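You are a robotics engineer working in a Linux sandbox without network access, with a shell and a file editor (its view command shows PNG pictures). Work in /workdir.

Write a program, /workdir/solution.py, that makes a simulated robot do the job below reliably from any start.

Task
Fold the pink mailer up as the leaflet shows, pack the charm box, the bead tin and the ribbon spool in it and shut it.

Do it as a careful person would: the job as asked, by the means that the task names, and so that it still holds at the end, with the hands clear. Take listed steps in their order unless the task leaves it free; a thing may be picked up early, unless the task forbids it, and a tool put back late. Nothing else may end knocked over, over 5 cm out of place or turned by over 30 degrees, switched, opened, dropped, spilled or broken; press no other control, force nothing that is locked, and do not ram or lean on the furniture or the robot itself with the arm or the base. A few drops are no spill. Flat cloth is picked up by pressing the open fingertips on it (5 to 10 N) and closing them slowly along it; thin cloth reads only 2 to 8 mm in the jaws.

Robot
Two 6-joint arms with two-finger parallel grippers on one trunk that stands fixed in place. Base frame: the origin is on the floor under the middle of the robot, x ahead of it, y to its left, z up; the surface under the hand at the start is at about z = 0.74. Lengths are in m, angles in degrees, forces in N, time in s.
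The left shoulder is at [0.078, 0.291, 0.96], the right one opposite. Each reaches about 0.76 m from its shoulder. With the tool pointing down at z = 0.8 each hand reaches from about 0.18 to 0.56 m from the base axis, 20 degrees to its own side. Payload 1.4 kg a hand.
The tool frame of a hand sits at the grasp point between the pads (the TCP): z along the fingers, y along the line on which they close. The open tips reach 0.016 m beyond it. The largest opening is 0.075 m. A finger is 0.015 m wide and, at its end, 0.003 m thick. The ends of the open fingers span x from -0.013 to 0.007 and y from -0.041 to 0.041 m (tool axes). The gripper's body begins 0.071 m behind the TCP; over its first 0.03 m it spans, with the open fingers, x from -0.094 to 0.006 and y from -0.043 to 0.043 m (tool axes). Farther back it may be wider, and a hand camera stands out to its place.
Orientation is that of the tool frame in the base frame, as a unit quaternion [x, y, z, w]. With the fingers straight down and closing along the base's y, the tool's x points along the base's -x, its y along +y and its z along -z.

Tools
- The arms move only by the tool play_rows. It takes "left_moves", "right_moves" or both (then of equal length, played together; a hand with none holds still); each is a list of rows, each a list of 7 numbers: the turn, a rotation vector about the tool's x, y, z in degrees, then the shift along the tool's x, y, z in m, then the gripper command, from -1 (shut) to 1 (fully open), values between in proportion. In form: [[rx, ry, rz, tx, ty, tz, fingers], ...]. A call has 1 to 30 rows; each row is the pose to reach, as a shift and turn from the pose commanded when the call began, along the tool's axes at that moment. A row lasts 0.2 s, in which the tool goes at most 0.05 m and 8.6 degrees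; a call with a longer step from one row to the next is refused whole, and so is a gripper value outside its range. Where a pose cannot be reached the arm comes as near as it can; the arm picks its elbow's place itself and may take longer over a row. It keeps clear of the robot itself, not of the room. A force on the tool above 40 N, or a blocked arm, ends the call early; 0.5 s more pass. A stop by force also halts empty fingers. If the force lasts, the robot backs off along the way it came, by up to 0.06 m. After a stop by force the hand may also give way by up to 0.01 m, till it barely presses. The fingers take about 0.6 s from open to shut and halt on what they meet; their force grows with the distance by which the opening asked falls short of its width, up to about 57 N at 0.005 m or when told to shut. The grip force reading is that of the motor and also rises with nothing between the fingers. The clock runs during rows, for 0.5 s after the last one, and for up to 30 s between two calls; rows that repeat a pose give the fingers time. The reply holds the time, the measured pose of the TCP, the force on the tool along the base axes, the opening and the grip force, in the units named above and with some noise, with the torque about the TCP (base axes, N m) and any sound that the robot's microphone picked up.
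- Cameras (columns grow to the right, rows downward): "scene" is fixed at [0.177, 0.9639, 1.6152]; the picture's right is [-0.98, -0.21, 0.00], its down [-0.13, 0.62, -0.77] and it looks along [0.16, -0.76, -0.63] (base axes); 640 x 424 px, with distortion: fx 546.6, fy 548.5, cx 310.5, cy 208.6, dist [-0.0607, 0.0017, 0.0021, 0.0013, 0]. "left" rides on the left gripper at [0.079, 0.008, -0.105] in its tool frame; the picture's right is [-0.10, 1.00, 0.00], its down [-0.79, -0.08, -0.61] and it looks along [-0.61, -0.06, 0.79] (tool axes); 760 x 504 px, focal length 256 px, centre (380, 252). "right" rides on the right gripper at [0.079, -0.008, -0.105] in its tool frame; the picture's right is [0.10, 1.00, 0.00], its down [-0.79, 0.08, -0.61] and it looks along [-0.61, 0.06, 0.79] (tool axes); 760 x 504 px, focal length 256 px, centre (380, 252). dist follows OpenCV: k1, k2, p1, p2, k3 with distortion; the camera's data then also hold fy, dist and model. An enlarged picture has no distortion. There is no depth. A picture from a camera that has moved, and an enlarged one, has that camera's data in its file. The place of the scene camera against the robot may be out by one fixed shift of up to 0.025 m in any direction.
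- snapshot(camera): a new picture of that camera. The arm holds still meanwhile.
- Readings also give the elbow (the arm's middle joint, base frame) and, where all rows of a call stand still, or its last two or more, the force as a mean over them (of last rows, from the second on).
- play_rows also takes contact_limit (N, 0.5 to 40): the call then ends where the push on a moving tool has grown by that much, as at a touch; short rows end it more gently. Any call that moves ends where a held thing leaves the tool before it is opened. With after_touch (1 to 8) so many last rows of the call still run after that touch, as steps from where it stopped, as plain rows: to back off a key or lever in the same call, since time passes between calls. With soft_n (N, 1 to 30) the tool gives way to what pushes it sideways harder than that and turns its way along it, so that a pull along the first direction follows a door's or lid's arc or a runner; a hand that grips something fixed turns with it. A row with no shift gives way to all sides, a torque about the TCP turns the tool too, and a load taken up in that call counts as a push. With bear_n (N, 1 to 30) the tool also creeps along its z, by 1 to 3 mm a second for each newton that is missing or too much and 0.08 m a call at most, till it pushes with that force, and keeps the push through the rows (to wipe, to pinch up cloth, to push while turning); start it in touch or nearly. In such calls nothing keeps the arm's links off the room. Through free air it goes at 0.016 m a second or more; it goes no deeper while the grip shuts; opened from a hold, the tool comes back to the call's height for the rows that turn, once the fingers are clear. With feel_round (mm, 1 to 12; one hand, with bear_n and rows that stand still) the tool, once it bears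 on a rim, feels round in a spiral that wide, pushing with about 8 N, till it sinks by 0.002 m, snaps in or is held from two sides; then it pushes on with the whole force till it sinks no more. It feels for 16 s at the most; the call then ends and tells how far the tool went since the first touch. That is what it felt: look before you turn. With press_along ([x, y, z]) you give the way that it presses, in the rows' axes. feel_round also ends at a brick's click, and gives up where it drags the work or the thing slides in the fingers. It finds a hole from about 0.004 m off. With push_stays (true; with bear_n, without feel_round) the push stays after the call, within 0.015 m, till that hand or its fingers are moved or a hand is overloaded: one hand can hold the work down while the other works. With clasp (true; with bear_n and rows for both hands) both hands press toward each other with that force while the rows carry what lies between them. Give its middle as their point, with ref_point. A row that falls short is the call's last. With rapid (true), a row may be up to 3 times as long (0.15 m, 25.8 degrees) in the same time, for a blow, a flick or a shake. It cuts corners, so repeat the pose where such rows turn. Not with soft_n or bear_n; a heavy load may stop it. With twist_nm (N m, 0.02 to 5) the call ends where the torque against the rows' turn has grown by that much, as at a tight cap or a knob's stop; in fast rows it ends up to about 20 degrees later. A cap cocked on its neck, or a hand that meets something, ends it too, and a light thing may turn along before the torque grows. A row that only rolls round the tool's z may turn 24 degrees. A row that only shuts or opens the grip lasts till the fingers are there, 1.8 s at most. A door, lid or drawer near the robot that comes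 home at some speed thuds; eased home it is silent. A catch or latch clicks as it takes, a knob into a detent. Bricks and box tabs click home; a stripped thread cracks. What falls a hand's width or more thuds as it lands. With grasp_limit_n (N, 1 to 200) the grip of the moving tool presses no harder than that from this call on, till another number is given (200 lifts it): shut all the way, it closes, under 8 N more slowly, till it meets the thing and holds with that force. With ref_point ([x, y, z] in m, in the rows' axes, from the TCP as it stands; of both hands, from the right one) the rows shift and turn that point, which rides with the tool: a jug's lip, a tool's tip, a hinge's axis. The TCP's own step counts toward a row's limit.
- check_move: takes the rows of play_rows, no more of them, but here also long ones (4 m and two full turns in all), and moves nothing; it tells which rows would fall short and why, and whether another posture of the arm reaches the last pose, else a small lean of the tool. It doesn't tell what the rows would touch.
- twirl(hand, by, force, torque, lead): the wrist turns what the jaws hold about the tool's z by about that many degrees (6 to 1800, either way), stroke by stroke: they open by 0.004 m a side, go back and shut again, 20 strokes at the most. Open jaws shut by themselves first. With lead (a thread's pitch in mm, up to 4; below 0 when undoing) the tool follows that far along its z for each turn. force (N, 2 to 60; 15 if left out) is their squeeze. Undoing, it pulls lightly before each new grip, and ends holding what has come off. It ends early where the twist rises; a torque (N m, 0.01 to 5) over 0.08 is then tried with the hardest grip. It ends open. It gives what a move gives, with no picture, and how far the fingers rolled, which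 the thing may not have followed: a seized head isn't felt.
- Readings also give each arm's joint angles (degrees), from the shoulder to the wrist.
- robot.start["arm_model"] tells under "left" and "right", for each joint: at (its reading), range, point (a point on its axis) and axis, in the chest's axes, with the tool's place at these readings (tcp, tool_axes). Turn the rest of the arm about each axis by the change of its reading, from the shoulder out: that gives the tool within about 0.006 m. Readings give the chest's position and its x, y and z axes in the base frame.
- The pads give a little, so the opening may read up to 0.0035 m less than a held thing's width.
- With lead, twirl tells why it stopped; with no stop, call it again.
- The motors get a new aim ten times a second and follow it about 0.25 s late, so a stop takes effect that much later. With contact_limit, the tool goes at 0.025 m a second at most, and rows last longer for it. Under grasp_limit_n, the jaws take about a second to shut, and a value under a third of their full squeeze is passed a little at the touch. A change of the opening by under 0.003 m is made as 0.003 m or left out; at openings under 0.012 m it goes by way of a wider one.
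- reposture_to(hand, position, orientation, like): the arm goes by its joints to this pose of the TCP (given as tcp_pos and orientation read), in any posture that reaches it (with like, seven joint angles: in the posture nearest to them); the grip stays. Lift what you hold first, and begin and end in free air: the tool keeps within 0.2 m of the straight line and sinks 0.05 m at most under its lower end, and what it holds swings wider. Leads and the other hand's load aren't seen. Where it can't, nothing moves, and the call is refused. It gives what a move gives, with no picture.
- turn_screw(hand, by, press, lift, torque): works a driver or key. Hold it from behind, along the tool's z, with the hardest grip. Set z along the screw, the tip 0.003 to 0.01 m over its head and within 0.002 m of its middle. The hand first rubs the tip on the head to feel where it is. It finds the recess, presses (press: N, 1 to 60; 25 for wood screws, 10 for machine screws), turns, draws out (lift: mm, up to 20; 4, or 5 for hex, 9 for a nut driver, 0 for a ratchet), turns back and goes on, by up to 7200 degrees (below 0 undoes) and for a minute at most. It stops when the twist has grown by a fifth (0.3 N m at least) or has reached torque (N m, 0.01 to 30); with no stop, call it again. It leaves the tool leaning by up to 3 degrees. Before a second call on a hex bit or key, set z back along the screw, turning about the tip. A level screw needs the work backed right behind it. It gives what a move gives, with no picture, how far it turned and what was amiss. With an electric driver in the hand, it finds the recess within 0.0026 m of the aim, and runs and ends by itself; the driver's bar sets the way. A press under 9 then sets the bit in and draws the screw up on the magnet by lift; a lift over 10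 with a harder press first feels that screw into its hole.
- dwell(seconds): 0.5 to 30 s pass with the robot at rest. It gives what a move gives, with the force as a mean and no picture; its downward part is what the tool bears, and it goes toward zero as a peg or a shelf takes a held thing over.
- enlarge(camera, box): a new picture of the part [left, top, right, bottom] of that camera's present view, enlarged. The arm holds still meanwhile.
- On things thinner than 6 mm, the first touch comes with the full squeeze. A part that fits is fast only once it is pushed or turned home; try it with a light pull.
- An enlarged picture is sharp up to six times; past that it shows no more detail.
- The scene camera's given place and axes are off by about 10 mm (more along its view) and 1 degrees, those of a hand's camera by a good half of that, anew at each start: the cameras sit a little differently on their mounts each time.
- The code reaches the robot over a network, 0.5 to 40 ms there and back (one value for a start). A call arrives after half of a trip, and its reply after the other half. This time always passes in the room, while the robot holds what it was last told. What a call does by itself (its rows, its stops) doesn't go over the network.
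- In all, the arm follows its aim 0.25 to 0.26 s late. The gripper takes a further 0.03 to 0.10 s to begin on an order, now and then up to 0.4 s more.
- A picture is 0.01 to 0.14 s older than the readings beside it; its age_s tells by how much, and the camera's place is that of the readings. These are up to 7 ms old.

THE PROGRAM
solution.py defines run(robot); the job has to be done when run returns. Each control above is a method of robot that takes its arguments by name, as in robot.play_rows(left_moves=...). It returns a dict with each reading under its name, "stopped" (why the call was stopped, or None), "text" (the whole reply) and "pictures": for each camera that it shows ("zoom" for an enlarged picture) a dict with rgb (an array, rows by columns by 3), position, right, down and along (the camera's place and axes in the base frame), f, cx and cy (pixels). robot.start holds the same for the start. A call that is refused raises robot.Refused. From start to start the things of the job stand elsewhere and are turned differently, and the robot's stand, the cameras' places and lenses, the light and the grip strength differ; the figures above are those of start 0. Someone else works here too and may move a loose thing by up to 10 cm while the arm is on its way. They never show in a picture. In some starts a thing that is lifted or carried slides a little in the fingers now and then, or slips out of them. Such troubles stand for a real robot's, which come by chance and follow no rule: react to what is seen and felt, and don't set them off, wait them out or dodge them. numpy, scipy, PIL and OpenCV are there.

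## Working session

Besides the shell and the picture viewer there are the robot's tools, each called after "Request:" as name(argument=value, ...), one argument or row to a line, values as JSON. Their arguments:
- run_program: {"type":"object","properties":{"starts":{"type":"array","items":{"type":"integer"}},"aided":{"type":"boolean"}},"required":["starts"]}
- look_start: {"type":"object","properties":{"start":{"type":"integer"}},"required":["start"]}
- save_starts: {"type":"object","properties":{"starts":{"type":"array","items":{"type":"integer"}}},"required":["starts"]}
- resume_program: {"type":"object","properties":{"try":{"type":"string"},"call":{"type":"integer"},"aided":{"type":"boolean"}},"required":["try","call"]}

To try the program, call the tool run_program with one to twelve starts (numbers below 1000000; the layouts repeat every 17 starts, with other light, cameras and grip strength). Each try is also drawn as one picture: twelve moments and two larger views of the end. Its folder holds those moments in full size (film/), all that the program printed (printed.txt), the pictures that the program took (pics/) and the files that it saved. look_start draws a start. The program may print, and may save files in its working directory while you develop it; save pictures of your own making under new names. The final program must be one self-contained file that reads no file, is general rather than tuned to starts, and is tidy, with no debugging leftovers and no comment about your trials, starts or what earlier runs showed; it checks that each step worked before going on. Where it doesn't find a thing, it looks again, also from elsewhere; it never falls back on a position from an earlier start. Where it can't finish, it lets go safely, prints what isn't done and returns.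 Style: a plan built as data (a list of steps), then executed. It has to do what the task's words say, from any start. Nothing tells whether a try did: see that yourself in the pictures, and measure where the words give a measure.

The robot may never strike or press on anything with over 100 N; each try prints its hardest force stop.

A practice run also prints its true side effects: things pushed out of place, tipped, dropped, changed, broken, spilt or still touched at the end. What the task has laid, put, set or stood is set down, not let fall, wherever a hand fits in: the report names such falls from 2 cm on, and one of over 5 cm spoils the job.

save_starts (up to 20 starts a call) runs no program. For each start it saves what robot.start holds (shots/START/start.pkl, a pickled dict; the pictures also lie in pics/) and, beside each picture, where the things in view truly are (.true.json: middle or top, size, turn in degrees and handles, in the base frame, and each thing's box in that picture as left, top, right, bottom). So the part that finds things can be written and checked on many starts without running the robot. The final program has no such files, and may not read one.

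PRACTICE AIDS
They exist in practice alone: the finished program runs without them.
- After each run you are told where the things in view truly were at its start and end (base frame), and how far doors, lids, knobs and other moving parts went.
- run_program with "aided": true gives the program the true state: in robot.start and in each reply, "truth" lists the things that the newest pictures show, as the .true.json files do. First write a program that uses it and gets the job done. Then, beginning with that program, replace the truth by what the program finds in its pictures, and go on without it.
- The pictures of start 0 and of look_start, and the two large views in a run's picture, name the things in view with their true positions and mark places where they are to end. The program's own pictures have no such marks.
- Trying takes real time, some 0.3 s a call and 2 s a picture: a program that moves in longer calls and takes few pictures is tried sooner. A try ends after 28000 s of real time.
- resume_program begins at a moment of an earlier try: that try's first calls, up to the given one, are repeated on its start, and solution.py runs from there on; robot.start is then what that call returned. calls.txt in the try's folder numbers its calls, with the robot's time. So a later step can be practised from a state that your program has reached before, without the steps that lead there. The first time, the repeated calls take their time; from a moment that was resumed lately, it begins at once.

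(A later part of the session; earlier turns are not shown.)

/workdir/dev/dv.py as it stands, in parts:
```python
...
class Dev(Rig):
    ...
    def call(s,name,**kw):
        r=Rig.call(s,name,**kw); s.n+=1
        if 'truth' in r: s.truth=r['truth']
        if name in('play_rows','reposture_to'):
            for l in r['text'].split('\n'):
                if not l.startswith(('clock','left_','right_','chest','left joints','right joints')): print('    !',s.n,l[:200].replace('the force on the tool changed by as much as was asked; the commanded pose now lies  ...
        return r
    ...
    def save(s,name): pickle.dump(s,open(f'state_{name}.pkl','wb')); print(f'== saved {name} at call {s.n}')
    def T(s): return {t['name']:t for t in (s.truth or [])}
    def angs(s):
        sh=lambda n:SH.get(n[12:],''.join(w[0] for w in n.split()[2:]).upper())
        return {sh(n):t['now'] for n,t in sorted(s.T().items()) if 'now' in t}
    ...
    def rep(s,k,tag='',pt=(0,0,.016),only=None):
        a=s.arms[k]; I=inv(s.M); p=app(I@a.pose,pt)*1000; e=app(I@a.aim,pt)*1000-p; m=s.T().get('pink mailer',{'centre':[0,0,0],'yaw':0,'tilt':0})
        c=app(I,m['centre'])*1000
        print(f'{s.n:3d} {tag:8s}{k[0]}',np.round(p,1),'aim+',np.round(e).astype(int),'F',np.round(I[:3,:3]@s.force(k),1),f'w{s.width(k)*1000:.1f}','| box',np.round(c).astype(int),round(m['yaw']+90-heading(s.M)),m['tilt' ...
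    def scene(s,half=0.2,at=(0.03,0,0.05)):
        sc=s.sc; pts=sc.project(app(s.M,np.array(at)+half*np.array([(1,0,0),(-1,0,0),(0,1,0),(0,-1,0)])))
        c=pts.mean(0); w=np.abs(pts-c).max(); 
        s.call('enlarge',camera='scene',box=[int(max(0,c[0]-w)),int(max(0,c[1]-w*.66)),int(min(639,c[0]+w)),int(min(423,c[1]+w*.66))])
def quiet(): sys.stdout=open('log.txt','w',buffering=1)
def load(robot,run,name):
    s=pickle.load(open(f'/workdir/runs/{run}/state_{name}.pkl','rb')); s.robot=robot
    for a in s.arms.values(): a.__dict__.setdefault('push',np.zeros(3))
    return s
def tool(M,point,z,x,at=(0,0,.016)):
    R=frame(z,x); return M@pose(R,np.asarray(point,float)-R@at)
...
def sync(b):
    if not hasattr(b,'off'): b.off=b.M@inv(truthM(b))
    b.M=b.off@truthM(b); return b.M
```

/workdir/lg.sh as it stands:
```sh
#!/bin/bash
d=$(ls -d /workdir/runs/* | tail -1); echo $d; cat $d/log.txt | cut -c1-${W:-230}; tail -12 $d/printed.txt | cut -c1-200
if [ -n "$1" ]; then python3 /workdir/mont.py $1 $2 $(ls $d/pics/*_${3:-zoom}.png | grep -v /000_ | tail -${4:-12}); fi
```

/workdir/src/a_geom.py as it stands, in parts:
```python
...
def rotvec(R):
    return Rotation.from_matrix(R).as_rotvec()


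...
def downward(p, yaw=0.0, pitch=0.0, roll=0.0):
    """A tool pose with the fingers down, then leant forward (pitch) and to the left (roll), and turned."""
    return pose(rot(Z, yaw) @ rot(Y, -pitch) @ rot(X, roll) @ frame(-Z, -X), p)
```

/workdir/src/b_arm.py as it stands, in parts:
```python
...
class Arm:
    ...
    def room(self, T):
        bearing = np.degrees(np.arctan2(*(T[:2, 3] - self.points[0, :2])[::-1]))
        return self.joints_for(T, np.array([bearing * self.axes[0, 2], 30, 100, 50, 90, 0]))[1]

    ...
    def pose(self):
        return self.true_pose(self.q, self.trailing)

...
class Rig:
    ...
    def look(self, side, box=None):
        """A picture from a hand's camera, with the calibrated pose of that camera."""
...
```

View /workdir/start0/pics/000_scene.png

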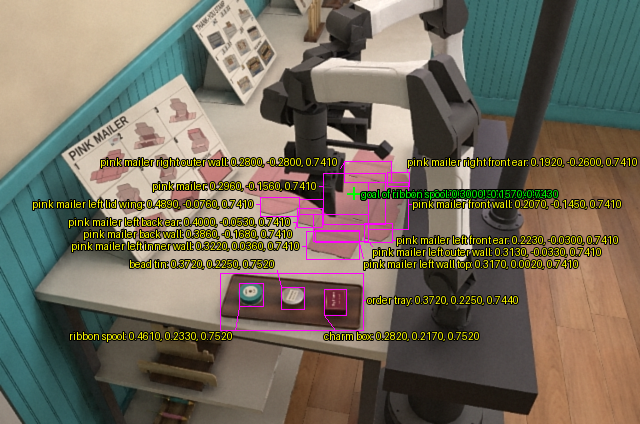

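```bash
cd /workdir; ls pics runs/012_start3 runs/012_start3/* | head -80; cat runs/012_start3/log.txt | cut -c1-200; python3 -c "
import json
for t in json.load(open('start0/pics/000_scene.true.json')) if 0 else []: print(t)
"; ls shots/3 shots/3/pics; python3 -c "
import json,glob
d=json.load(open(glob.glob('/workdir/shots/3/pics/*scene.true.json')[0]))
for t in (d if isinstance(d,list) else d.get('things',d)): print(t)
"
```

```text
runs/012_start3/calls.txt
runs/012_start3/film.png
runs/012_start3/log.txt
runs/012_start3/printed.txt
runs/012_start3/solution.py

pics:

runs/012_start3:
calls.txt
film
film.png
log.txt
pics
printed.txt
solution.py

runs/012_start3/film:
00_71s.png
01_79s.png
02_79s.png
03_86s.png
04_91s.png
05_96s.png
06_96s.png
07_102s.png
08_107s.png
09_113s.png
10_113s.png
11_115s.png

runs/012_start3/pics:
089_zoom.json
089_zoom.png
093_zoom.json
093_zoom.png
104_zoom.json
104_zoom.png
108_zoom.json
108_zoom.png
119_zoom.json
119_zoom.png
123_zoom.json
123_zoom.png
 70 hold    l [-0.9 73.   0.7] aim+ [ 1 -3  1] F [ 0.1  0.9 11.5] w0.0 | box [6 4 1] 0 0 
tilt 3 4
 72 at edge r [  -1.5 -222.7    0.3] aim+ [1 1 0] F [ 0.7 -5.   3.9] w40.3 | box [6 4 1] 1 0 
 73 a2      r [  -2.2 -222.3    3.1] aim+ [2 0 1] F [ 0.7 -4.1 -1. ] w40.3 | box [6 4 1] 1 0 
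 74 a4      r [  -2.6 -222.4    7.8] aim+ [2 0 1] F [ 0.  -3.6 -0.2] w40.3 | box [6 4 1] 1 0 ROW=2
 76 a7      r [  -2.4 -221.5   15.5] aim+ [2 0 0] F [-0.9 -3.8  0.3] w40.3 | box [6 4 1] 1 0 RIW=2 ROW=4 RWT=3
 77 a10     r [  -2.3 -220.4   22. ] aim+ [2 0 0] F [-0.6 -4.3 -0.3] w40.3 | box [6 4 1] 1 0 RIW=4 ROW=5 RWT=4
 78 a14     r [  -2.6 -218.9   29.4] aim+ [2 0 2] F [ 0.2 -3.3 -0.6] w40.3 | box [6 4 1] 1 0 RIW=6 ROW=7 RWT=6
 80 a18     r [  -2.6 -216.3   37.3] aim+ [2 0 3] F [-0.  -2.8 -0.1] w40.3 | box [6 4 1] 1 0 RIW=7 ROW=9 RWT=8
 81 a24     r [  -2.7 -210.7   50.1] aim+ [3 0 2] F [ 0.5 -3.6  0.3] w40.3 | box [6 4 1] 1 0 RIW=10 ROW=12 RWT=11
 82 a30     r [  -3.7 -191.6   61.1] aim+ [  4 -13   3] F [ 1.  -0.1 -0.1] w40.0 | box [6 4 1] 1 0 
 83 off     r [   1.1 -220.9   73.8] aim+ [-1 -2  1] F [-1.1  1.6 -0.5] w40.0 | box [6 4 1] 1 0 
tilt 15 4
 85 at edge r [  -1.  -223.     1.1] aim+ [ 1  1 -1] F [ 0.3 -5.7  3.9] w40.3 | box [6 4 1] 1 0 
 86 a2      r [  -1.2 -222.7    2.6] aim+ [1 0 2] F [ 1.2 -4.  -1.9] w40.3 | box [6 4 1] 1 0 
 87 a4      r [  -1.  -222.9    8.1] aim+ [1 1 1] F [ 1.1 -3.5 -1.6] w40.3 | box [6 4 1] 1 0 ROW=2
 89 a7      r [  -1.  -222.1   14.7] aim+ [1 1 1] F [-0.4 -4.  -1.9] w40.3 | box [6 4 1] 1 0 RIW=2 ROW=4 RWT=2
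 90 a10     r [  -1.2 -221.1   21. ] aim+ [1 1 1] F [-0.2 -3.8 -0.3] w40.3 | box [6 4 1] 1 0 RIW=4 ROW=5 RWT=4
 91 a14     r [  -1.2 -218.9   30.8] aim+ [1 0 0] F [-0.1 -4.8 -0.3] w40.3 | box [6 4 1] 1 0 RIW=6 ROW=7 RWT=7
 93 a18     r [  -1.4 -216.4   38.4] aim+ [1 0 1] F [-0.2 -2.6  0.4] w40.3 | box [6 4 1] 1 0 RIW=8 ROW=9 RWT=8
 94 a24     r [  -1.5 -211.2   51.1] aim+ [1 0 1] F [ 1.  -2.6  0.1] w40.3 | box [6 4 1] 1 0 RIW=9 ROW=13 RWT=10
 95 a30     r [  -2.8 -196.2   62.5] aim+ [ 3 -9  2] F [-0.1  0.3 -0.2] w40.0 | box [6 4 1] 1 0 
 96 off     r [  -2.6 -221.8   73.2] aim+ [ 2 -1  2] F [-1.3  0.3 -0.9] w40.0 | box [6 4 1] 1 0 
tilt 3 8
 98 at edge r [  -3.5 -221.4    0.6] aim+ [ 3 -1 -1] F [-0.2 -6.8  4.6] w40.6 | box [6 4 1] 1 0 
 99 a2      r [  -3.5 -221.3    2. ] aim+ [ 3 -1  3] F [ 1.1 -6.9 -1.9] w40.6 | box [6 4 1] 1 0 
100 a4      r [  -3.3 -221.2    6.8] aim+ [ 3 -1  2] F [ 0.  -8.  -0.3] w40.6 | box [6 4 1] 1 0 ROW=2
102 a7      r [  -2.7 -220.8   14.2] aim+ [ 3 -1  2] F [ 0.6 -5.9 -0.3] w40.6 | box [6 5 1] 1 0 RIW=3 ROW=3 RWT=3
103 a10     r [  -3.  -219.2   21.6] aim+ [ 3 -1  1] F [ 1.2 -5.7  0.3] w40.6 | box [6 5 1] 1 0 RIW=6 ROW=3 RWT=6
104 a14     r [  -3.  -217.    28.2] aim+ [ 3 -1  3] F [-0.2 -6.7  0.9] w40.6 | box [6 5 1] 1 0 RIW=8 ROW=4 RWT=9
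106 a18     r [  -3.3 -213.9   36.7] aim+ [ 3 -2  3] F [ 0.2 -5.8  0.6] w40.6 | box [6 5 1] 1 0 RIW=12 ROW=5 RWT=12
107 a24     r [  -3.3 -207.1   49.4] aim+ [ 3 -4  3] F [-0.7 -5.5  0.8] w40.6 | box [6 5 1] 1 0 RIW=15 ROW=7 RWT=18
108 a30     r [  -3.6 -196.    59.6] aim+ [ 3 -9  5] F [ 0.2 -3.   0.6] w40.3 | box [6 5 1] 1 0 RIW=15 ROW=5 RWT=33
109 off     r [  -0.7 -221.3   75.2] aim+ [ 0 -2  0] F [ 1.4  0.5 -0.4] w40.0 | box [6 5 1] 1 0 RWT=12
shots/3:
pics
start.pkl

shots/3/pics:
000_left.json
000_left.png
000_left.true.json
000_right.json
000_right.png
000_right.true.json
000_scene.json
000_scene.png
000_scene.true.json
{'name': 'pink mailer', 'centre': [0.344, -0.135, 0.741], 'size': [0.186, 0.118, 0.003], 'yaw': -83.0, 'tilt': 0, 'foot_top_z': [0.74, 0.743], 'box': [153, 270, 268, 387]}
{'name': 'charm box', 'centre': [0.335, 0.172, 0.752], 'size': [0.056, 0.044, 0.017], 'yaw': -99.0, 'tilt': 0, 'foot_top_z': [0.744, 0.761], 'box': [140, 198, 148, 218]}
{'name': 'pink mailer inside', 'top': [0.348, -0.134, 0.743], 'size': [0.142, 0.091], 'yaw': -83.0}
{'name': 'bead tin', 'centre': [0.422, 0.152, 0.752], 'size': [0.048, 0.048, 0.017], 'yaw': -113.0, 'tilt': 0, 'foot_top_z': [0.744, 0.761]}
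{'name': 'ribbon spool', 'centre': [0.51, 0.132, 0.752], 'size': [0.05, 0.05, 0.017], 'yaw': -88.0, 'tilt': 0, 'foot_top_z': [0.744, 0.761], 'box': [228, 177, 253, 200]}
{'name': 'pink mailer front wall', 'centre': [0.255, -0.146, 0.741], 'moves': 'turns', 'axis': [-0.12, 0.99, 0.0], 'pivot': [0.286, -0.142, 0.741], 'now': 0.0, 'shut_open': [90.0, 0.0], 'box': [120, 302, 201, 407]}
{'name': 'order tray', 'centre': [0.422, 0.152, 0.744], 'size': [0.12, 0.29, 0.009], 'yaw': -103.0, 'tilt': 0, 'foot_top_z': [0.74, 0.749], 'box': [125, 167, 272, 233]}
{'name': 'pink mailer left outer wall', 'centre': [0.329, -0.01, 0.741], 'moves': 'turns', 'axis': [0.99, 0.12, 0.0], 'pivot': [0.333, -0.042, 0.741], 'now': -0.0, 'shut_open': [90.0, 0.0], 'box': [140, 249, 215, 301]}
{'name': 'pink mailer left front ear', 'centre': [0.242, -0.03, 0.741], 'handles': [[0.243, -0.009, 0.741]], 'moves': 'turns', 'axis': [0.99, 0.12, 0.0], 'pivot': [0.243, -0.056, 0.741], 'now': -0.0, 'shut_open': [90.0, 0.0], 'box': [117, 282, 153, 319]}
{'name': 'pink mailer back wall', 'centre': [0.434, -0.123, 0.741], 'moves': 'turns', 'axis': [0.12, -0.99, 0.0], 'pivot': [0.403, -0.127, 0.741], 'now': -0.0, 'shut_open': [90.0, 0.0], 'box': [215, 257, 299, 347]}
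{'name': 'pink mailer left inner wall', 'centre': [0.321, 0.058, 0.741], 'handles': [[0.318, 0.081, 0.741]], 'moves': 'turns', 'axis': [0.99, 0.12, 0.0], 'pivot': [0.325, 0.027, 0.741], 'now': 0.0, 'shut_open': [90.0, 0.0], 'box': [130, 237, 168, 273]}
{'name': 'pink mailer right outer wall', 'centre': [0.36, -0.259, 0.741], 'moves': 'turns', 'axis': [-0.99, -0.12, 0.0], 'pivot': [0.356, -0.227, 0.741], 'now': -0.0, 'shut_open': [90.0, 0.0], 'box': [201, 348, 288, 422]}
{'name': 'pink mailer right front ear', 'centre': [0.27, -0.261, 0.741], 'handles': [[0.277, -0.281, 0.741]], 'moves': 'turns', 'axis': [-0.99, -0.12, 0.0], 'pivot': [0.265, -0.235, 0.741], 'now': -0.0, 'shut_open': [90.0, 0.0], 'box': [164, 385, 214, 431]}
{'name': 'pink mailer left wall top', 'centre': [0.325, 0.024, 0.741], 'moves': 'turns', 'axis': [0.99, 0.12, 0.0], 'pivot': [0.325, 0.021, 0.741], 'now': 0.0, 'shut_open': [90.0, 0.0], 'box': [141, 260, 169, 276]}
{'name': 'pink mailer left back ear', 'centre': [0.419, -0.008, 0.741], 'handles': [[0.412, 0.012, 0.741]], 'moves': 'turns', 'axis': [0.99, 0.12, 0.0], 'pivot': [0.424, -0.034, 0.741], 'now': 0.0, 'shut_open': [90.0, 0.0], 'box': [205, 242, 245, 271]}
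{'name': 'pink mailer right back ear', 'centre': [0.447, -0.239, 0.741], 'handles': [[0.446, -0.26, 0.741]], 'moves': 'turns', 'axis': [-0.99, -0.12, 0.0], 'pivot': [0.446, -0.213, 0.741], 'now': 0.0, 'shut_open': [90.0, 0.0], 'box': [268, 329, 308, 372]}
```

```bash
cd /workdir; ls runs/002_start11/pics runs/003_start11/pics runs/004_start3/pics | grep png | tr '\n' ' '; ls /tmp/*.png; cat mont.py
```

```text
000_left.png 000_right.png 000_scene.png 001_zoom.png 002_zoom.png 003_zoom.png 004_zoom.png 005_zoom.png 006_zoom.png 007_zoom.png 008_zoom.png 009_zoom.png 010_zoom.png 011_zoom.png 012_zoom.png 013_zoom.png 014_zoom.png 015_right.png 000_left.png 000_right.png 000_scene.png 009_zoom.png 000_left.png 000_right.png 000_scene.png 004_right.png 008_right.png 011_right.png 015_right.png 018_right.png 022_right.png 025_right.png 029_left.png 032_left.png 036_left.png 039_left.png 043_left.png /tmp/a.png
/tmp/b.png
/tmp/o00.png
/tmp/o01.png
/tmp/o02.png
/tmp/o03.png
/tmp/o04.png
/tmp/o05.png
/tmp/o06.png
/tmp/o07.png
/tmp/o08.png
/tmp/o09.png
/tmp/o10.png
/tmp/o11.png
/tmp/sc0.png
/tmp/sc1.png
import sys,glob
from PIL import Image, ImageDraw
def mont(files,cols,w,out='/tmp/a.png'):
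    ims=[Image.open(f).convert('RGB') for f in files]
    h=int(w*ims[0].size[1]/ims[0].size[0]); rows=-(-len(ims)//cols)
    W=Image.new('RGB',(w*cols,h*rows))
    for j,(im,f) in enumerate(zip(ims,files)):
        im=im.resize((w,h),Image.LANCZOS); ImageDraw.Draw(im).text((3,3),f.split('/')[-1][:-4],fill=(255,255,0)); W.paste(im,((j%cols)*w,(j//cols)*h))
    W.save(out)
if __name__=='__main__':
    cols,w=int(sys.argv[1]),int(sys.argv[2])
    mont(sys.argv[3:],cols,w)
```

View /workdir/runs/012_start3/film.png

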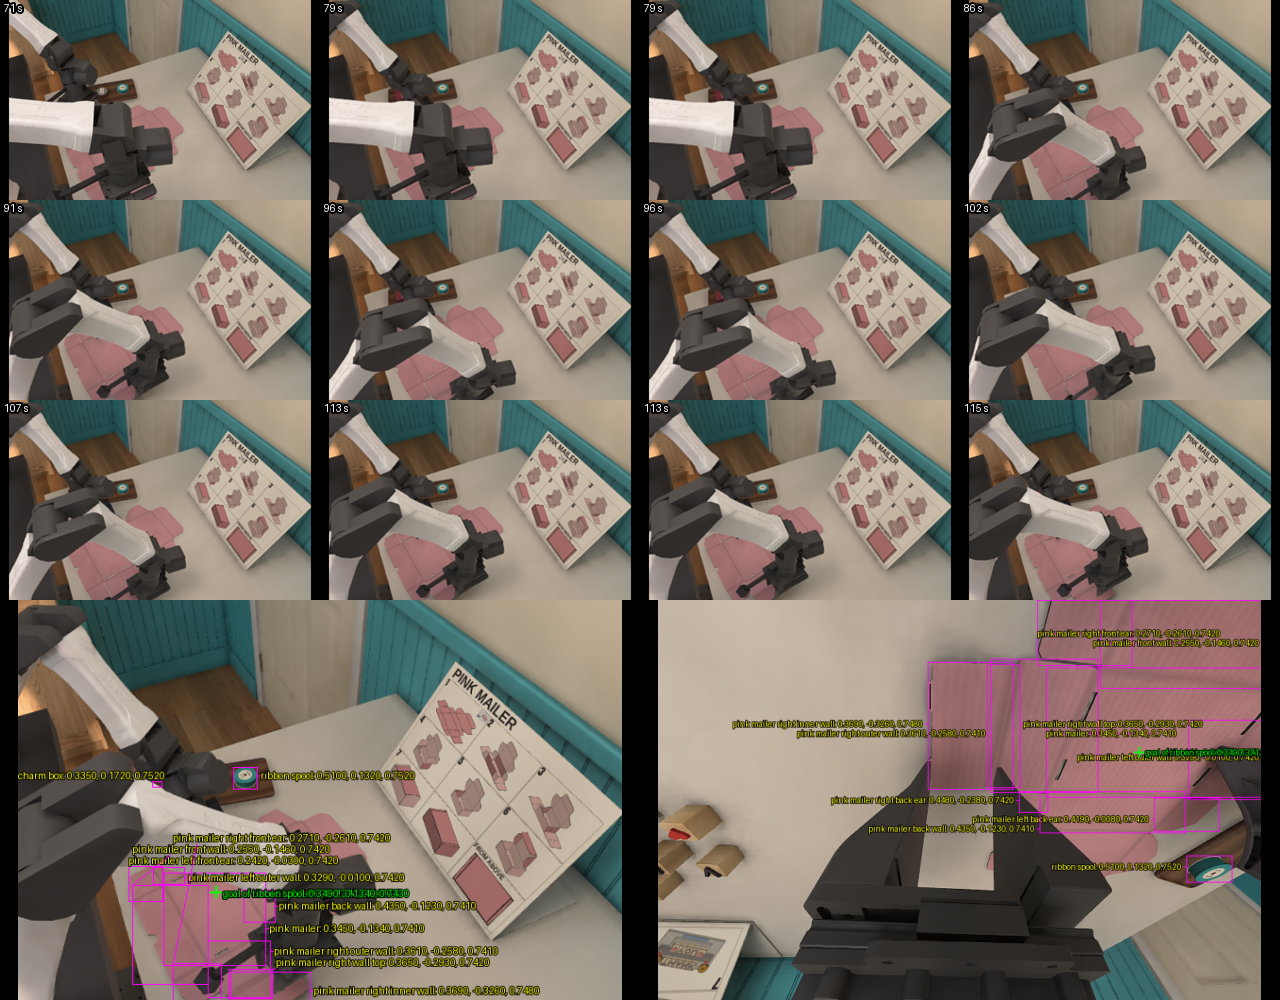

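```bash
cd /workdir; python3 mont.py 4 400 runs/002_start11/pics/0{01,02,03,04,05,06,07,08,09,10,11,12}_zoom.png
```

```text
(no output)
```

View /tmp/a.png

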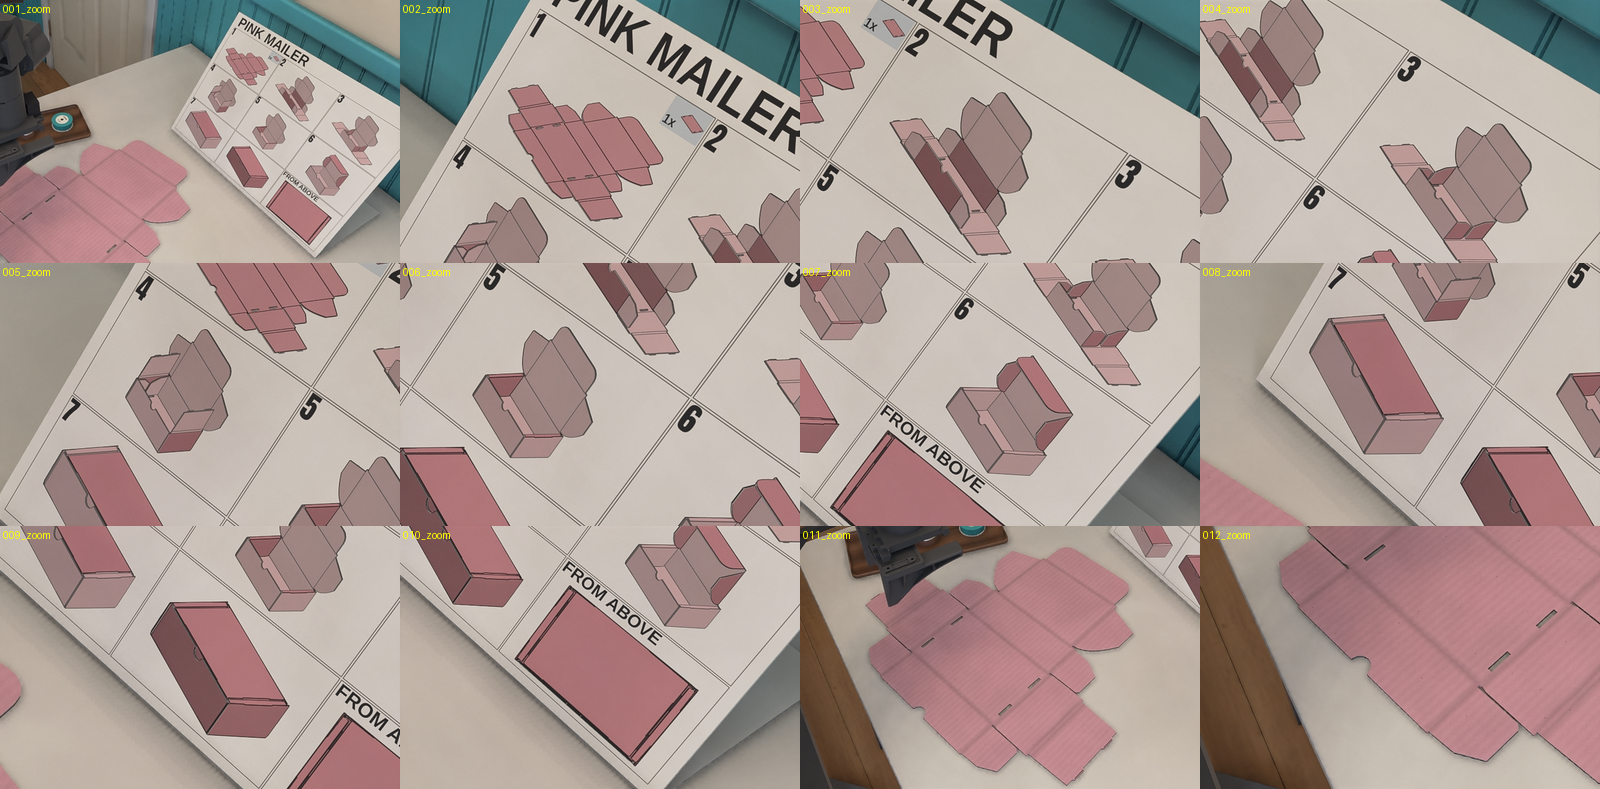

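```bash
cd /workdir; cat > solution.py <<'EOF'
import sys; sys.path.insert(0,'/workdir/dev')
from dv import *
def run(robot):
    quiet(); b=load(robot,'007_start3','cal'); M=sync(b)
    H=lambda h:tool(M,(0.02,0.08,h),(0.1,-.6,-1),(-1,0.2,0))
    b.go('left',[H(0.06),H(0.015)],opening=0); b.go('left',H(0.002),step=0.01);  b.go('left',H(0.002),-12*Z,step=0.01,linger=2); b.rep('left','hold')
    w=0.04; at=(0,w/2,0.016); R=b.M[:3,:3]
    t=8;N=7
    F=lambda u,h,t=t:tool(b.M,(u,-0.06,h),(sin(t),0,-cos(t)),(0,-1,0),at)
    A=lambda a,r=0.0618,t=t:F(-0.059-r*cos(a),r*sin(a),t)
    b.go('right',[F(-0.14,0.06),F(-0.13,0.008)],opening=w)
    b.go('right',[F(-0.128,0),F(-0.121,0),F(-0.121,0)],[(0,0,-1.5),R@(2,0,-1.5),R@(N,0,-1.5)],step=0.005); b.rep('right','at edge',at)
    for a in (3,6,10,15,20,25,30,35,40,45):
        b.go('right',A(a),R@(N*cos(a),0,-N*sin(a)),step=0.01); b.rep('right',f'a{a}',at)
        if a in (10,30) : b.look('right',[270,170,490,316])
        if b.angs()['FW']<a/4 and a>9: break
    b.go('right',A(a,0.08)); b.rep('right','off',at)
    b.call('dwell',seconds=3); b.rep('right','3s',at)
    b.save('fw')
EOF
```

```text
(no output)
```

Request:
resume_program(
  try="007_start3",
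  call=67,
  aided=true,
)

```text
start 3: the program ran to its end; ended at 95 s after 11 calls; force stops 0; side effects: order box is still touched; picture: runs/013_start3/film.png
truly, at the start (base frame, m): pink mailer middle [0.344, -0.135, 0.741], turned -83.0 degrees; charm box middle [0.335, 0.172, 0.752], turned -99.0 degrees; pink mailer inside top [0.348, -0.134, 0.743], turned -83.0 degrees; bead tin middle [0.422, 0.152, 0.752], turned -113.0 degrees; ribbon spool middle [0.51, 0.132, 0.752], turned -88.0 degrees; pink mailer front wall middle [0.255, -0.146, 0.741], turned to 0.0 degrees (shut 90.0, open 0.0); order tray middle [0.422, 0.152, 0.744], turned -103.0 degrees; pink mailer left outer wall middle [0.329, -0.01, 0.741], turned to -0.0 degrees (shut 90.0, open 0.0); pink mailer left front ear middle [0.242, -0.03, 0.741], turned to -0.0 degrees (shut 90.0, open 0.0); pink mailer back wall middle [0.434, -0.123, 0.741], turned to -0.0 degrees (shut 90.0, open 0.0); pink mailer left inner wall middle [0.321, 0.058, 0.741], turned to 0.0 degrees (shut 90.0, open 0.0); pink mailer right outer wall middle [0.36, -0.259, 0.741], turned to -0.0 degrees (shut 90.0, open 0.0); pink mailer right front ear middle [0.27, -0.261, 0.741], turned to -0.0 degrees (shut 90.0, open 0.0); pink mailer left wall top middle [0.325, 0.024, 0.741], turned to 0.0 degrees (shut 90.0, open 0.0); pink mailer left back ear middle [0.419, -0.008, 0.741], turned to 0.0 degrees (shut 90.0, open 0.0); pink mailer right back ear middle [0.447, -0.239, 0.741], turned to 0.0 degrees (shut 90.0, open 0.0)
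truly, at the end (base frame, m): pink mailer middle [0.345, -0.136, 0.741], turned -83.0 degrees; charm box middle [0.335, 0.172, 0.752], turned -99.0 degrees; pink mailer inside top [0.349, -0.135, 0.743], turned -83.0 degrees; bead tin middle [0.422, 0.152, 0.752], turned -113.0 degrees; ribbon spool middle [0.51, 0.132, 0.752], turned -88.0 degrees; pink mailer left outer wall middle [0.33, -0.011, 0.741], turned to 0.0 degrees (shut 90.0, open 0.0); pink mailer left wall top middle [0.325, 0.023, 0.741], turned to -0.0 degrees (shut 90.0, open 0.0); pink mailer left back ear middle [0.419, -0.009, 0.742], turned to 0.0 degrees (shut 90.0, open 0.0); pink mailer left inner wall middle [0.321, 0.057, 0.741], turned to -0.0 degrees (shut 90.0, open 0.0); pink mailer right front ear middle [0.271, -0.262, 0.742], turned to 0.0 degrees (shut 90.0, open 0.0); pink mailer left front ear middle [0.242, -0.031, 0.742], turned to 0.0 degrees (shut 90.0, open 0.0); pink mailer back wall middle [0.435, -0.124, 0.741], turned to 0.0 degrees (shut 90.0, open 0.0); pink mailer front wall middle [0.255, -0.147, 0.742], turned to 0.0 degrees (shut 90.0, open 0.0); pink mailer left lid wing middle [0.511, -0.009, 0.742], turned to 0.0 degrees (shut 90.0, open 0.0); pink mailer right outer wall middle [0.36, -0.26, 0.742], turned to -0.0 degrees (shut 90.0, open 0.0); pink mailer right wall top middle [0.365, -0.294, 0.741], turned to -0.0 degrees (shut 90.0, open 0.0)
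truly, parts that move: pink mailer front wall turns from 90 (shut) to 0 (open) degrees: 0 at the start, 0 to 0 on the way, 0 at the end; pink mailer left outer wall turns from 90 (shut) to 0 (open) degrees: -0 at the start, -0 to -0 on the way, 0 at the end; pink mailer left front ear turns from 90 (shut) to 0 (open) degrees: -0 at the start, -0 to -0 on the way, 0 at the end; pink mailer back wall turns from 90 (shut) to 0 (open) degrees: -0 at the start, -0 to -0 on the way, 0 at the end; pink mailer left inner wall turns from 90 (shut) to 0 (open) degrees: 0 at the start, 0 to 0 on the way, -0 at the end; pink mailer right outer wall turns from 90 (shut) to 0 (open) degrees: -0 at the start, -0 to -0 on the way, -0 at the end; pink mailer right front ear turns from 90 (shut) to 0 (open) degrees: -0 at the start, -0 to -0 on the way, 0 at the end; pink mailer left wall top turns from 90 (shut) to 0 (open) degrees: 0 at the start, 0 to 0 on the way, -0 at the end
```

```bash
cd /workdir; ./lg.sh
```

```text
/workdir/runs/013_start3
 70 hold    l [19.4 82.2 -0. ] aim+ [ 0 -2  2] F [ 0.6  0.7 14.4] w0.0 | box [6 3 1] 0 0 
    ! 71 right hand out of reach, approached as far as the arm can: row 17 (row 17: the arm would meet the robot's body; short by 0.006 m and 2.0 degrees)
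 72 at edge r [-81.2 -47.6  63.3] aim+ [-40 -13 -63] F [-0.2 -0.7 -0.1] w40.0 | box [6 3 1] 0 0 
 73 a3      r [-74.8 -45.7  71. ] aim+ [-46 -14 -68] F [-0.3 -0.1 -0.8] w40.0 | box [6 3 1] 0 0 
 74 a6      r [-73.8 -44.9  74. ] aim+ [-47 -15 -68] F [-0.3  0.6 -1.4] w40.0 | box [6 3 1] 0 0 
 75 a10     r [-74.8 -46.1  77.9] aim+ [-45 -14 -67] F [-0.6  0.3 -0.4] w40.0 | box [6 3 1] 0 0 
 77 off     r [-143.6  -66.3   70.8] aim+ [  6   6 -57] F [0.4 1.3 0.1] w40.0 | box [6 3 1] 0 0 
 78 3s      r [-144.4  -66.8   71. ] aim+ [  7   7 -57] F [ 0.8  0.2 -0.2] w40.0 | box [6 3 1] 0 0 
== saved fw at call 78
```

View /workdir/runs/013_start3/film.png

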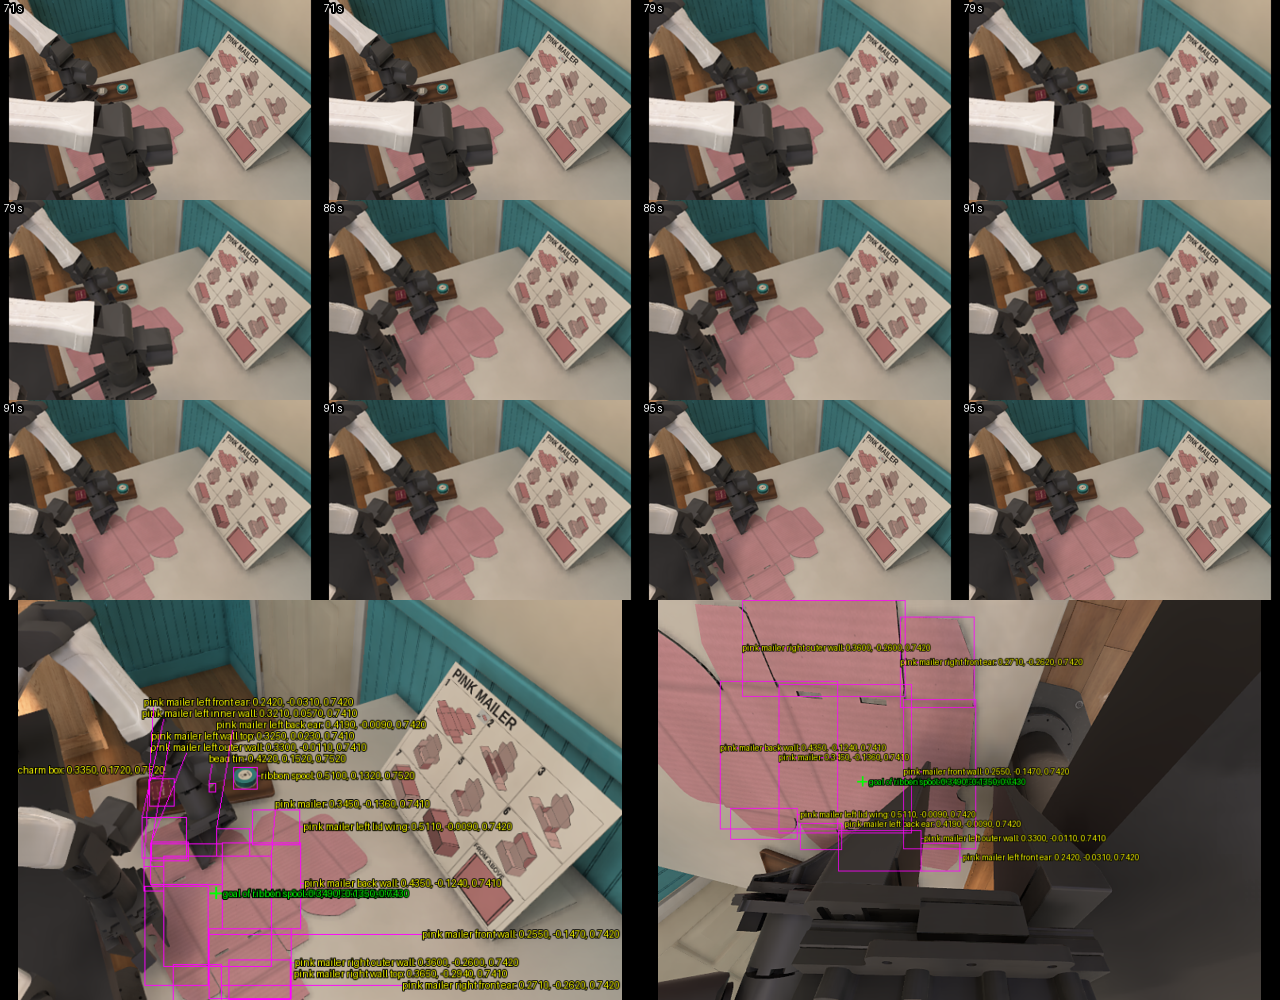

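```bash
cd /workdir; cat > solution.py <<'EOF'
import sys,time; sys.path.insert(0,'/workdir/dev')
from dv import *
def rows(a,Ts,f):
    S=[inv(a.command)@T for T in Ts]
    return [[*np.degrees(rotvec(T[:3,:3])).tolist(),*T[:3,3].tolist(),f] for T in S]
def run(robot):
    quiet(); b=load(robot,'007_start3','cal'); a=b.arms['right']
    t=time.time()
    r=robot.check_move(right_moves=rows(a,[downward((x,-0.15,0.756),90) for x in np.arange(0.32,0.15,-0.01)],1))
    print(r.keys()); print(r['text'],time.time()-t)
    r=robot.check_move(right_moves=rows(a,[downward((x,-0.15,0.756),90) for x in (0.32,0.15)],1))
    print(r['text'],time.time()-t)
    r=robot.check_move(right_moves=rows(a,[downward((x,-0.15,0.756),0) for x in (0.32,0.12)],-1))
    print(r['text'],time.time()-t)
    print(robot.start.get('arm_model',{}).keys())
EOF
```

```text
(no output)
```

Request:
resume_program(
  try="007_start3",
  call=67,
  aided=true,
)

```text
start 3: the program ran to its end; ended at 75 s after 3 calls; force stops 0; side effects: none; picture: runs/014_start3/film.png
truly, at the start (base frame, m): pink mailer middle [0.344, -0.135, 0.741], turned -83.0 degrees; charm box middle [0.335, 0.172, 0.752], turned -99.0 degrees; pink mailer inside top [0.348, -0.134, 0.743], turned -83.0 degrees; bead tin middle [0.422, 0.152, 0.752], turned -113.0 degrees; ribbon spool middle [0.51, 0.132, 0.752], turned -88.0 degrees; pink mailer front wall middle [0.255, -0.146, 0.741], turned to 0.0 degrees (shut 90.0, open 0.0); order tray middle [0.422, 0.152, 0.744], turned -103.0 degrees; pink mailer left outer wall middle [0.329, -0.01, 0.741], turned to -0.0 degrees (shut 90.0, open 0.0); pink mailer left front ear middle [0.242, -0.03, 0.741], turned to -0.0 degrees (shut 90.0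, open 0.0); pink mailer back wall middle [0.434, -0.123, 0.741], turned to -0.0 degrees (shut 90.0, open 0.0); pink mailer left inner wall middle [0.321, 0.058, 0.741], turned to 0.0 degrees (shut 90.0, open 0.0); pink mailer right outer wall middle [0.36, -0.259, 0.741], turned to -0.0 degrees (shut 90.0, open 0.0); pink mailer right front ear middle [0.27, -0.261, 0.741], turned to -0.0 degrees (shut 90.0, open 0.0); pink mailer left wall top middle [0.325, 0.024, 0.741], turned to 0.0 degrees (shut 90.0, open 0.0); pink mailer left back ear middle [0.419, -0.008, 0.741], turned to 0.0 degrees (shut 90.0, open 0.0); pink mailer right back ear middle [0.447, -0.239, 0.741], turned to 0.0 degrees (shut 90.0, open 0.0)
truly, at the end (base frame, m): pink mailer middle [0.344, -0.135, 0.741], turned -83.0 degrees; charm box middle [0.335, 0.172, 0.752], turned -99.0 degrees; pink mailer inside top [0.348, -0.134, 0.743], turned -83.0 degrees; bead tin middle [0.422, 0.152, 0.752], turned -113.0 degrees; ribbon spool middle [0.51, 0.132, 0.752], turned -88.0 degrees; pink mailer right inner wall middle [0.368, -0.327, 0.741], turned to 0.0 degrees (shut 90.0, open 0.0); pink mailer right wall top middle [0.364, -0.293, 0.741], turned to 0.0 degrees (shut 90.0, open 0.0); pink mailer right front ear middle [0.27, -0.261, 0.741], turned to -0.0 degrees (shut 90.0, open 0.0); pink mailer right outer wall middle [0.36, -0.259, 0.741], turned to -0.0 degrees (shut 90.0, open 0.0); pink mailer right back ear middle [0.447, -0.239, 0.741], turned to 0.0 degrees (shut 90.0, open 0.0); order tray middle [0.422, 0.152, 0.744], turned -103.0 degrees; pink mailer front wall middle [0.255, -0.146, 0.741], turned to 0.0 degrees (shut 90.0, open 0.0); pink mailer left inner wall middle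 [0.321, 0.058, 0.741], turned to 0.0 degrees (shut 90.0, open 0.0); heart block middle [0.51, -0.585, 0.756], turned -82.0 degrees; pink mailer right lid wing middle [0.536, -0.217, 0.741], turned to 0.0 degrees (shut 90.0, open 0.0); pink mailer back wall middle [0.434, -0.123, 0.741], turned to -0.0 degrees (shut 90.0, open 0.0)
truly, parts that move: pink mailer front wall turns from 90 (shut) to 0 (open) degrees: 0 at the start, 0 to 0 on the way, 0 at the end; pink mailer left outer wall turns from 90 (shut) to 0 (open) degrees: -0 at the start, -0 to -0 on the way, -0 at the end; pink mailer left front ear turns from 90 (shut) to 0 (open) degrees: -0 at the start, -0 to -0 on the way, -0 at the end; pink mailer back wall turns from 90 (shut) to 0 (open) degrees: -0 at the start, -0 to -0 on the way, -0 at the end; pink mailer left inner wall turns from 90 (shut) to 0 (open) degrees: 0 at the start, 0 to 0 on the way, 0 at the end; pink mailer right outer wall turns from 90 (shut) to 0 (open) degrees: -0 at the start, -0 to -0 on the way, -0 at the end; pink mailer right front ear turns from 90 (shut) to 0 (open) degrees: -0 at the start, -0 to -0 on the way, -0 at the end; pink mailer left wall top turns from 90 (shut) to 0 (open) degrees: 0 at the start, 0 to 0 on the way, 0 at the end
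```

```bash
cd /workdir; W=1500 ./lg.sh; python3 -c "
import pickle
s=pickle.load(open('shots/3/start.pkl','rb')); print(s['arm_model'])"
```

```text
/workdir/runs/014_start3
dict_keys(['stopped', 'text', 'right hand would fall short', 'truth', 'pictures'])
right hand would fall short: row 12, 13, 14, 15, 16, 17 (row 12: the arm would meet the robot's body; short by 0.01 m and 0.0 degrees; no clear posture reaches the last pose from here) 0.13294005393981934
right hand would fall short: row 2 (row 2: the arm would meet the robot's body; short by 0.068 m and 0.0 degrees; no clear posture reaches the last pose from here) 0.23816609382629395
right hand would fall short: row 2 (row 2: the arm would meet the robot's body; short by 0.05 m and 0.0 degrees; no clear posture reaches the last pose from here) 0.32746076583862305
dict_keys(['left', 'right'])
{'left': {'at': [18.8, 17.02, 0.0, 91.21, 71.47, 90.37, 18.73], 'range': [[-148.0, 173.0], [-88.0, 118.0], [0.0, 0.0], [2.0, 175.0], [-88.0, 88.0], [2.0, 178.0], [-118.0, 118.0]], 'point': [[0.06, 0.3, -0.0409], [0.0789, 0.2935, 0.0], [0.0789, 0.2935, 0.0], [0.1521, 0.2686, 0.2524], [0.3901, 0.1876, 0.2327], [0.4279, 0.1747, 0.159], [0.3908, 0.1876, 0.1234]], 'axis': [[0.0, 0.0, -1.0], [0.3223, 0.9466, 0.0], [0.0, 0.0, 0.0], [0.3223, 0.9466, 0.0], [0.3223, 0.9466, 0.0], [0.9466, -0.3223, 0.0052], [-0.007, -0.0044, 1.0]], 'slides': [False, False, False, False, False, False, False], 'tcp': [0.3477, 0.1883, -0.0079], 'tool_axes': [[-1.0, 0.0013, -0.007], [0.0013, 1.0, 0.0044], [0.007, 0.0044, -1.0]]}, 'right': {'at': [31.75, 16.68, 0.0, 91.63, 71.3, 90.34, 31.54], 'range': [[-148.0, 173.0], [-88.0, 118.0], [0.0, 0.0], [2.0, 175.0], [-88.0, 88.0], [2.0, 178.0], [-118.0, 118.0]], 'point': [[0.06, -0.3, -0.0409], [0.077, -0.2895, 0.0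], [0.077, -0.2895, 0.0], [0.1414, -0.2496, 0.2529], [0.3552, -0.1173, 0.2329], [0.3893, -0.0963, 0.1592], [0.356, -0.1171, 0.1236]], 'axis': [[0.0, 0.0, 1.0], [-0.5262, 0.8504, 0.0], [0.0, 0.0, 0.0], [-0.5262, 0.8504, 0.0], [-0.5262, 0.8504, 0.0], [-0.8504, -0.5262, -0.0069], [0.009, -0.0015, -1.0]], 'slides': [False, False, False, False, False, False, False], 'tcp': [0.3132, -0.1174, -0.0078], 'tool_axes': [[-1.0, -0.0036, -0.009], [-0.0036, 1.0, -0.0015], [0.009, -0.0015, -1.0]]}}
```

```bash
cd /workdir; cat > solution.py <<'EOF'
import sys,time,re; sys.path.insert(0,'/workdir/dev')
from dv import *
def rows(a,Ts,f):
    S=[inv(a.command)@T for T in Ts]
    return [[*np.degrees(rotvec(T[:3,:3])).tolist(),*T[:3,3].tolist(),f] for T in S]
def run(robot):
    quiet(); b=load(robot,'007_start3','cal'); a=b.arms['right']; l=b.arms['left']
    U=np.random.default_rng(1).uniform; D=[]
    while len(D)<500:
        o=U((-110,-15,-50),(110,70,50)); z=U(0.75,0.88); y=U(-0.25,-0.05); f=float(np.sign(U(-1,1)))
        o[0]=U(-30,60); spin=U(-100,100)
        G=lambda x:downward((x,y,z),*o)@pose(rot(Z,spin))
        if a.room(G(0.44))<2 or a.room(G(0.3))<2: continue
        r=robot.check_move(right_moves=rows(a,[downward((.42,-.2,.9)),G(0.44),G(0.08)],f))
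        D.append((G(0.44),G(0.08),f,r['text']))
    pickle.dump(D,open('plate.pkl','wb'))
    for d in D[:5]: print(d[-1])
    D=[]
    while len(D)<900:
        L=downward(U((0.36,-0.1,0.76),(0.42,0.05,0.85)),U(-80,0),U(0,50),U(-40,20))@pose(rot(Z,U(-90,90)))
        Rr=downward((0,0,0),U(-10,70),U(-5,50),U(-25,45))@pose(rot(Z,U(-90,90)))
        p=L[:3,3]+U((-.06,0,-.02),(.06,0,.06)); G=lambda d:pose(None,p+(0,d,0))@Rr
        if l.room(L)<2 or a.room(G(-.27))<2 or a.room(G(0))<2: continue
        f=np.sign(U(-1,1,2)).tolist()
        r=robot.check_move(left_moves=rows(l,[downward((.4,.2,.9)),L,L,L],f[0]),right_moves=rows(a,[downward((.42,-.35,.9)),G(-.27),G(-.27),G(0.04)],f[1]))
        D.append((L,G(-.27),G(0.04),f,r['text']))
    pickle.dump(D,open('arms.pkl','wb'))
    for d in D[:12]: print(d[-1])
EOF
```

```text
(no output)
```

Request:
resume_program(
  try="007_start3",
  call=67,
  aided=true,
)

```text
start 3: the program ran to its end; ended at 96 s after 1400 calls; force stops 0; side effects: none; picture: runs/015_start3/film.png
truly, at the start (base frame, m): pink mailer middle [0.344, -0.135, 0.741], turned -83.0 degrees; charm box middle [0.335, 0.172, 0.752], turned -99.0 degrees; pink mailer inside top [0.348, -0.134, 0.743], turned -83.0 degrees; bead tin middle [0.422, 0.152, 0.752], turned -113.0 degrees; ribbon spool middle [0.51, 0.132, 0.752], turned -88.0 degrees; pink mailer front wall middle [0.255, -0.146, 0.741], turned to 0.0 degrees (shut 90.0, open 0.0); order tray middle [0.422, 0.152, 0.744], turned -103.0 degrees; pink mailer left outer wall middle [0.329, -0.01, 0.741], turned to -0.0 degrees (shut 90.0, open 0.0); pink mailer left front ear middle [0.242, -0.03, 0.741], turned to -0.0 degrees (shut 90.0, open 0.0); pink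 mailer back wall middle [0.434, -0.123, 0.741], turned to -0.0 degrees (shut 90.0, open 0.0); pink mailer left inner wall middle [0.321, 0.058, 0.741], turned to 0.0 degrees (shut 90.0, open 0.0); pink mailer right outer wall middle [0.36, -0.259, 0.741], turned to -0.0 degrees (shut 90.0, open 0.0); pink mailer right front ear middle [0.27, -0.261, 0.741], turned to -0.0 degrees (shut 90.0, open 0.0); pink mailer left wall top middle [0.325, 0.024, 0.741], turned to 0.0 degrees (shut 90.0, open 0.0); pink mailer left back ear middle [0.419, -0.008, 0.741], turned to 0.0 degrees (shut 90.0, open 0.0); pink mailer right back ear middle [0.447, -0.239, 0.741], turned to 0.0 degrees (shut 90.0, open 0.0)
truly, at the end (base frame, m): pink mailer middle [0.344, -0.135, 0.741], turned -83.0 degrees; charm box middle [0.335, 0.172, 0.752], turned -99.0 degrees; pink mailer inside top [0.348, -0.134, 0.743], turned -83.0 degrees; bead tin middle [0.422, 0.152, 0.752], turned -113.0 degrees; ribbon spool middle [0.51, 0.132, 0.752], turned -88.0 degrees; pink mailer right inner wall middle [0.368, -0.327, 0.741], turned to 0.0 degrees (shut 90.0, open 0.0); pink mailer right wall top middle [0.364, -0.293, 0.741], turned to 0.0 degrees (shut 90.0, open 0.0); pink mailer right front ear middle [0.27, -0.261, 0.741], turned to -0.0 degrees (shut 90.0, open 0.0); pink mailer right outer wall middle [0.36, -0.259, 0.741], turned to -0.0 degrees (shut 90.0, open 0.0); pink mailer right back ear middle [0.447, -0.239, 0.741], turned to 0.0 degrees (shut 90.0, open 0.0); order tray middle [0.422, 0.152, 0.744], turned -103.0 degrees; pink mailer front wall middle [0.255, -0.146, 0.741], turned to 0.0 degrees (shut 90.0, open 0.0); pink mailer left inner wall middle [0.321, 0.058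, 0.741], turned to 0.0 degrees (shut 90.0, open 0.0); heart block middle [0.51, -0.585, 0.756], turned -82.0 degrees; pink mailer right lid wing middle [0.536, -0.217, 0.741], turned to 0.0 degrees (shut 90.0, open 0.0); pink mailer back wall middle [0.434, -0.123, 0.741], turned to -0.0 degrees (shut 90.0, open 0.0)
truly, parts that move: pink mailer front wall turns from 90 (shut) to 0 (open) degrees: 0 at the start, 0 to 0 on the way, 0 at the end; pink mailer left outer wall turns from 90 (shut) to 0 (open) degrees: -0 at the start, -0 to -0 on the way, -0 at the end; pink mailer left front ear turns from 90 (shut) to 0 (open) degrees: -0 at the start, -0 to -0 on the way, -0 at the end; pink mailer back wall turns from 90 (shut) to 0 (open) degrees: -0 at the start, -0 to -0 on the way, -0 at the end; pink mailer left inner wall turns from 90 (shut) to 0 (open) degrees: 0 at the start, 0 to 0 on the way, 0 at the end; pink mailer right outer wall turns from 90 (shut) to 0 (open) degrees: -0 at the start, -0 to -0 on the way, -0 at the end; pink mailer right front ear turns from 90 (shut) to 0 (open) degrees: -0 at the start, -0 to -0 on the way, -0 at the end; pink mailer left wall top turns from 90 (shut) to 0 (open) degrees: 0 at the start, 0 to 0 on the way, 0 at the end
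```

```bash
cd /workdir; W=400 ./lg.sh
```

```text
/workdir/runs/015_start3
right hand would fall short: row 3 (row 3: the arm would meet the robot's body; short by 0.106 m and 0.0 degrees; no clear posture reaches the last pose from here)
right hand would fall short: row 3 (row 3: the arm would meet the robot's body; short by 0.217 m and 0.0 degrees; no clear posture reaches the last pose from here)
right hand would fall short: row 3 (row 3: the arm would meet the robot's body; short by 0.188 m and 0.0 degrees; no clear posture reaches the last pose from here)
right hand would fall short: row 3 (row 3: the arm would meet the robot's body; short by 0.145 m and 0.0 degrees; no clear posture reaches the last pose from here)
right hand would fall short: row 3 (row 3: the arm would meet the robot's body; short by 0.21 m and 0.0 degrees; no clear posture reaches the last pose from here)
right hand would fall short: row 4 (row 4: the arm would meet the other arm; short by 0.062 m and 0.0 degrees; another posture of the arm reaches the last pose)
right hand would fall short: row 4 (row 4: the arm would meet the other arm; short by 0.14 m and 0.0 degrees; no clear posture reaches the last pose from here; it does with the tool turned by [3.0, -15.0, -1.0] degrees about the base axes)
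right hand would fall short: row 4 (row 4: the arm would meet the other arm; short by 0.221 m and 0.0 degrees; another posture of the arm reaches the last pose)
right hand would fall short: row 4 (row 4: the arm would meet the other arm; short by 0.135 m and 0.0 degrees; no clear posture reaches the last pose from here; it does with the tool turned by [15.0, 0.0, 1.0] degrees about the base axes)
right hand would fall short: row 4 (row 4: the arm would meet the other arm; short by 0.08 m and 0.0 degrees; another posture of the arm reaches the last pose)
right hand would fall short: row 4 (row 4: the arm would meet the other arm; short by 0.084 m and 0.0 degrees; another posture of the arm reaches the last pose)
right hand would fall short: row 4 (row 4: the arm would meet the other arm; short by 0.148 m and 0.0 degrees; another posture of the arm reaches the last pose)
right hand would fall short: row 4 (row 4: the arm would meet the other arm; short by 0.03 m and 0.0 degrees; another posture of the arm reaches the last pose)
every row is in reach
every row is in reach
right hand would fall short: row 4 (row 4: the arm would meet the other arm; short by 0.175 m and 0.0 degrees; another posture of the arm reaches the last pose)
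right hand would fall short: row 4 (row 4: the arm would meet the other arm; short by 0.063 m and 0.0 degrees; another posture of the arm reaches the last pose)
```

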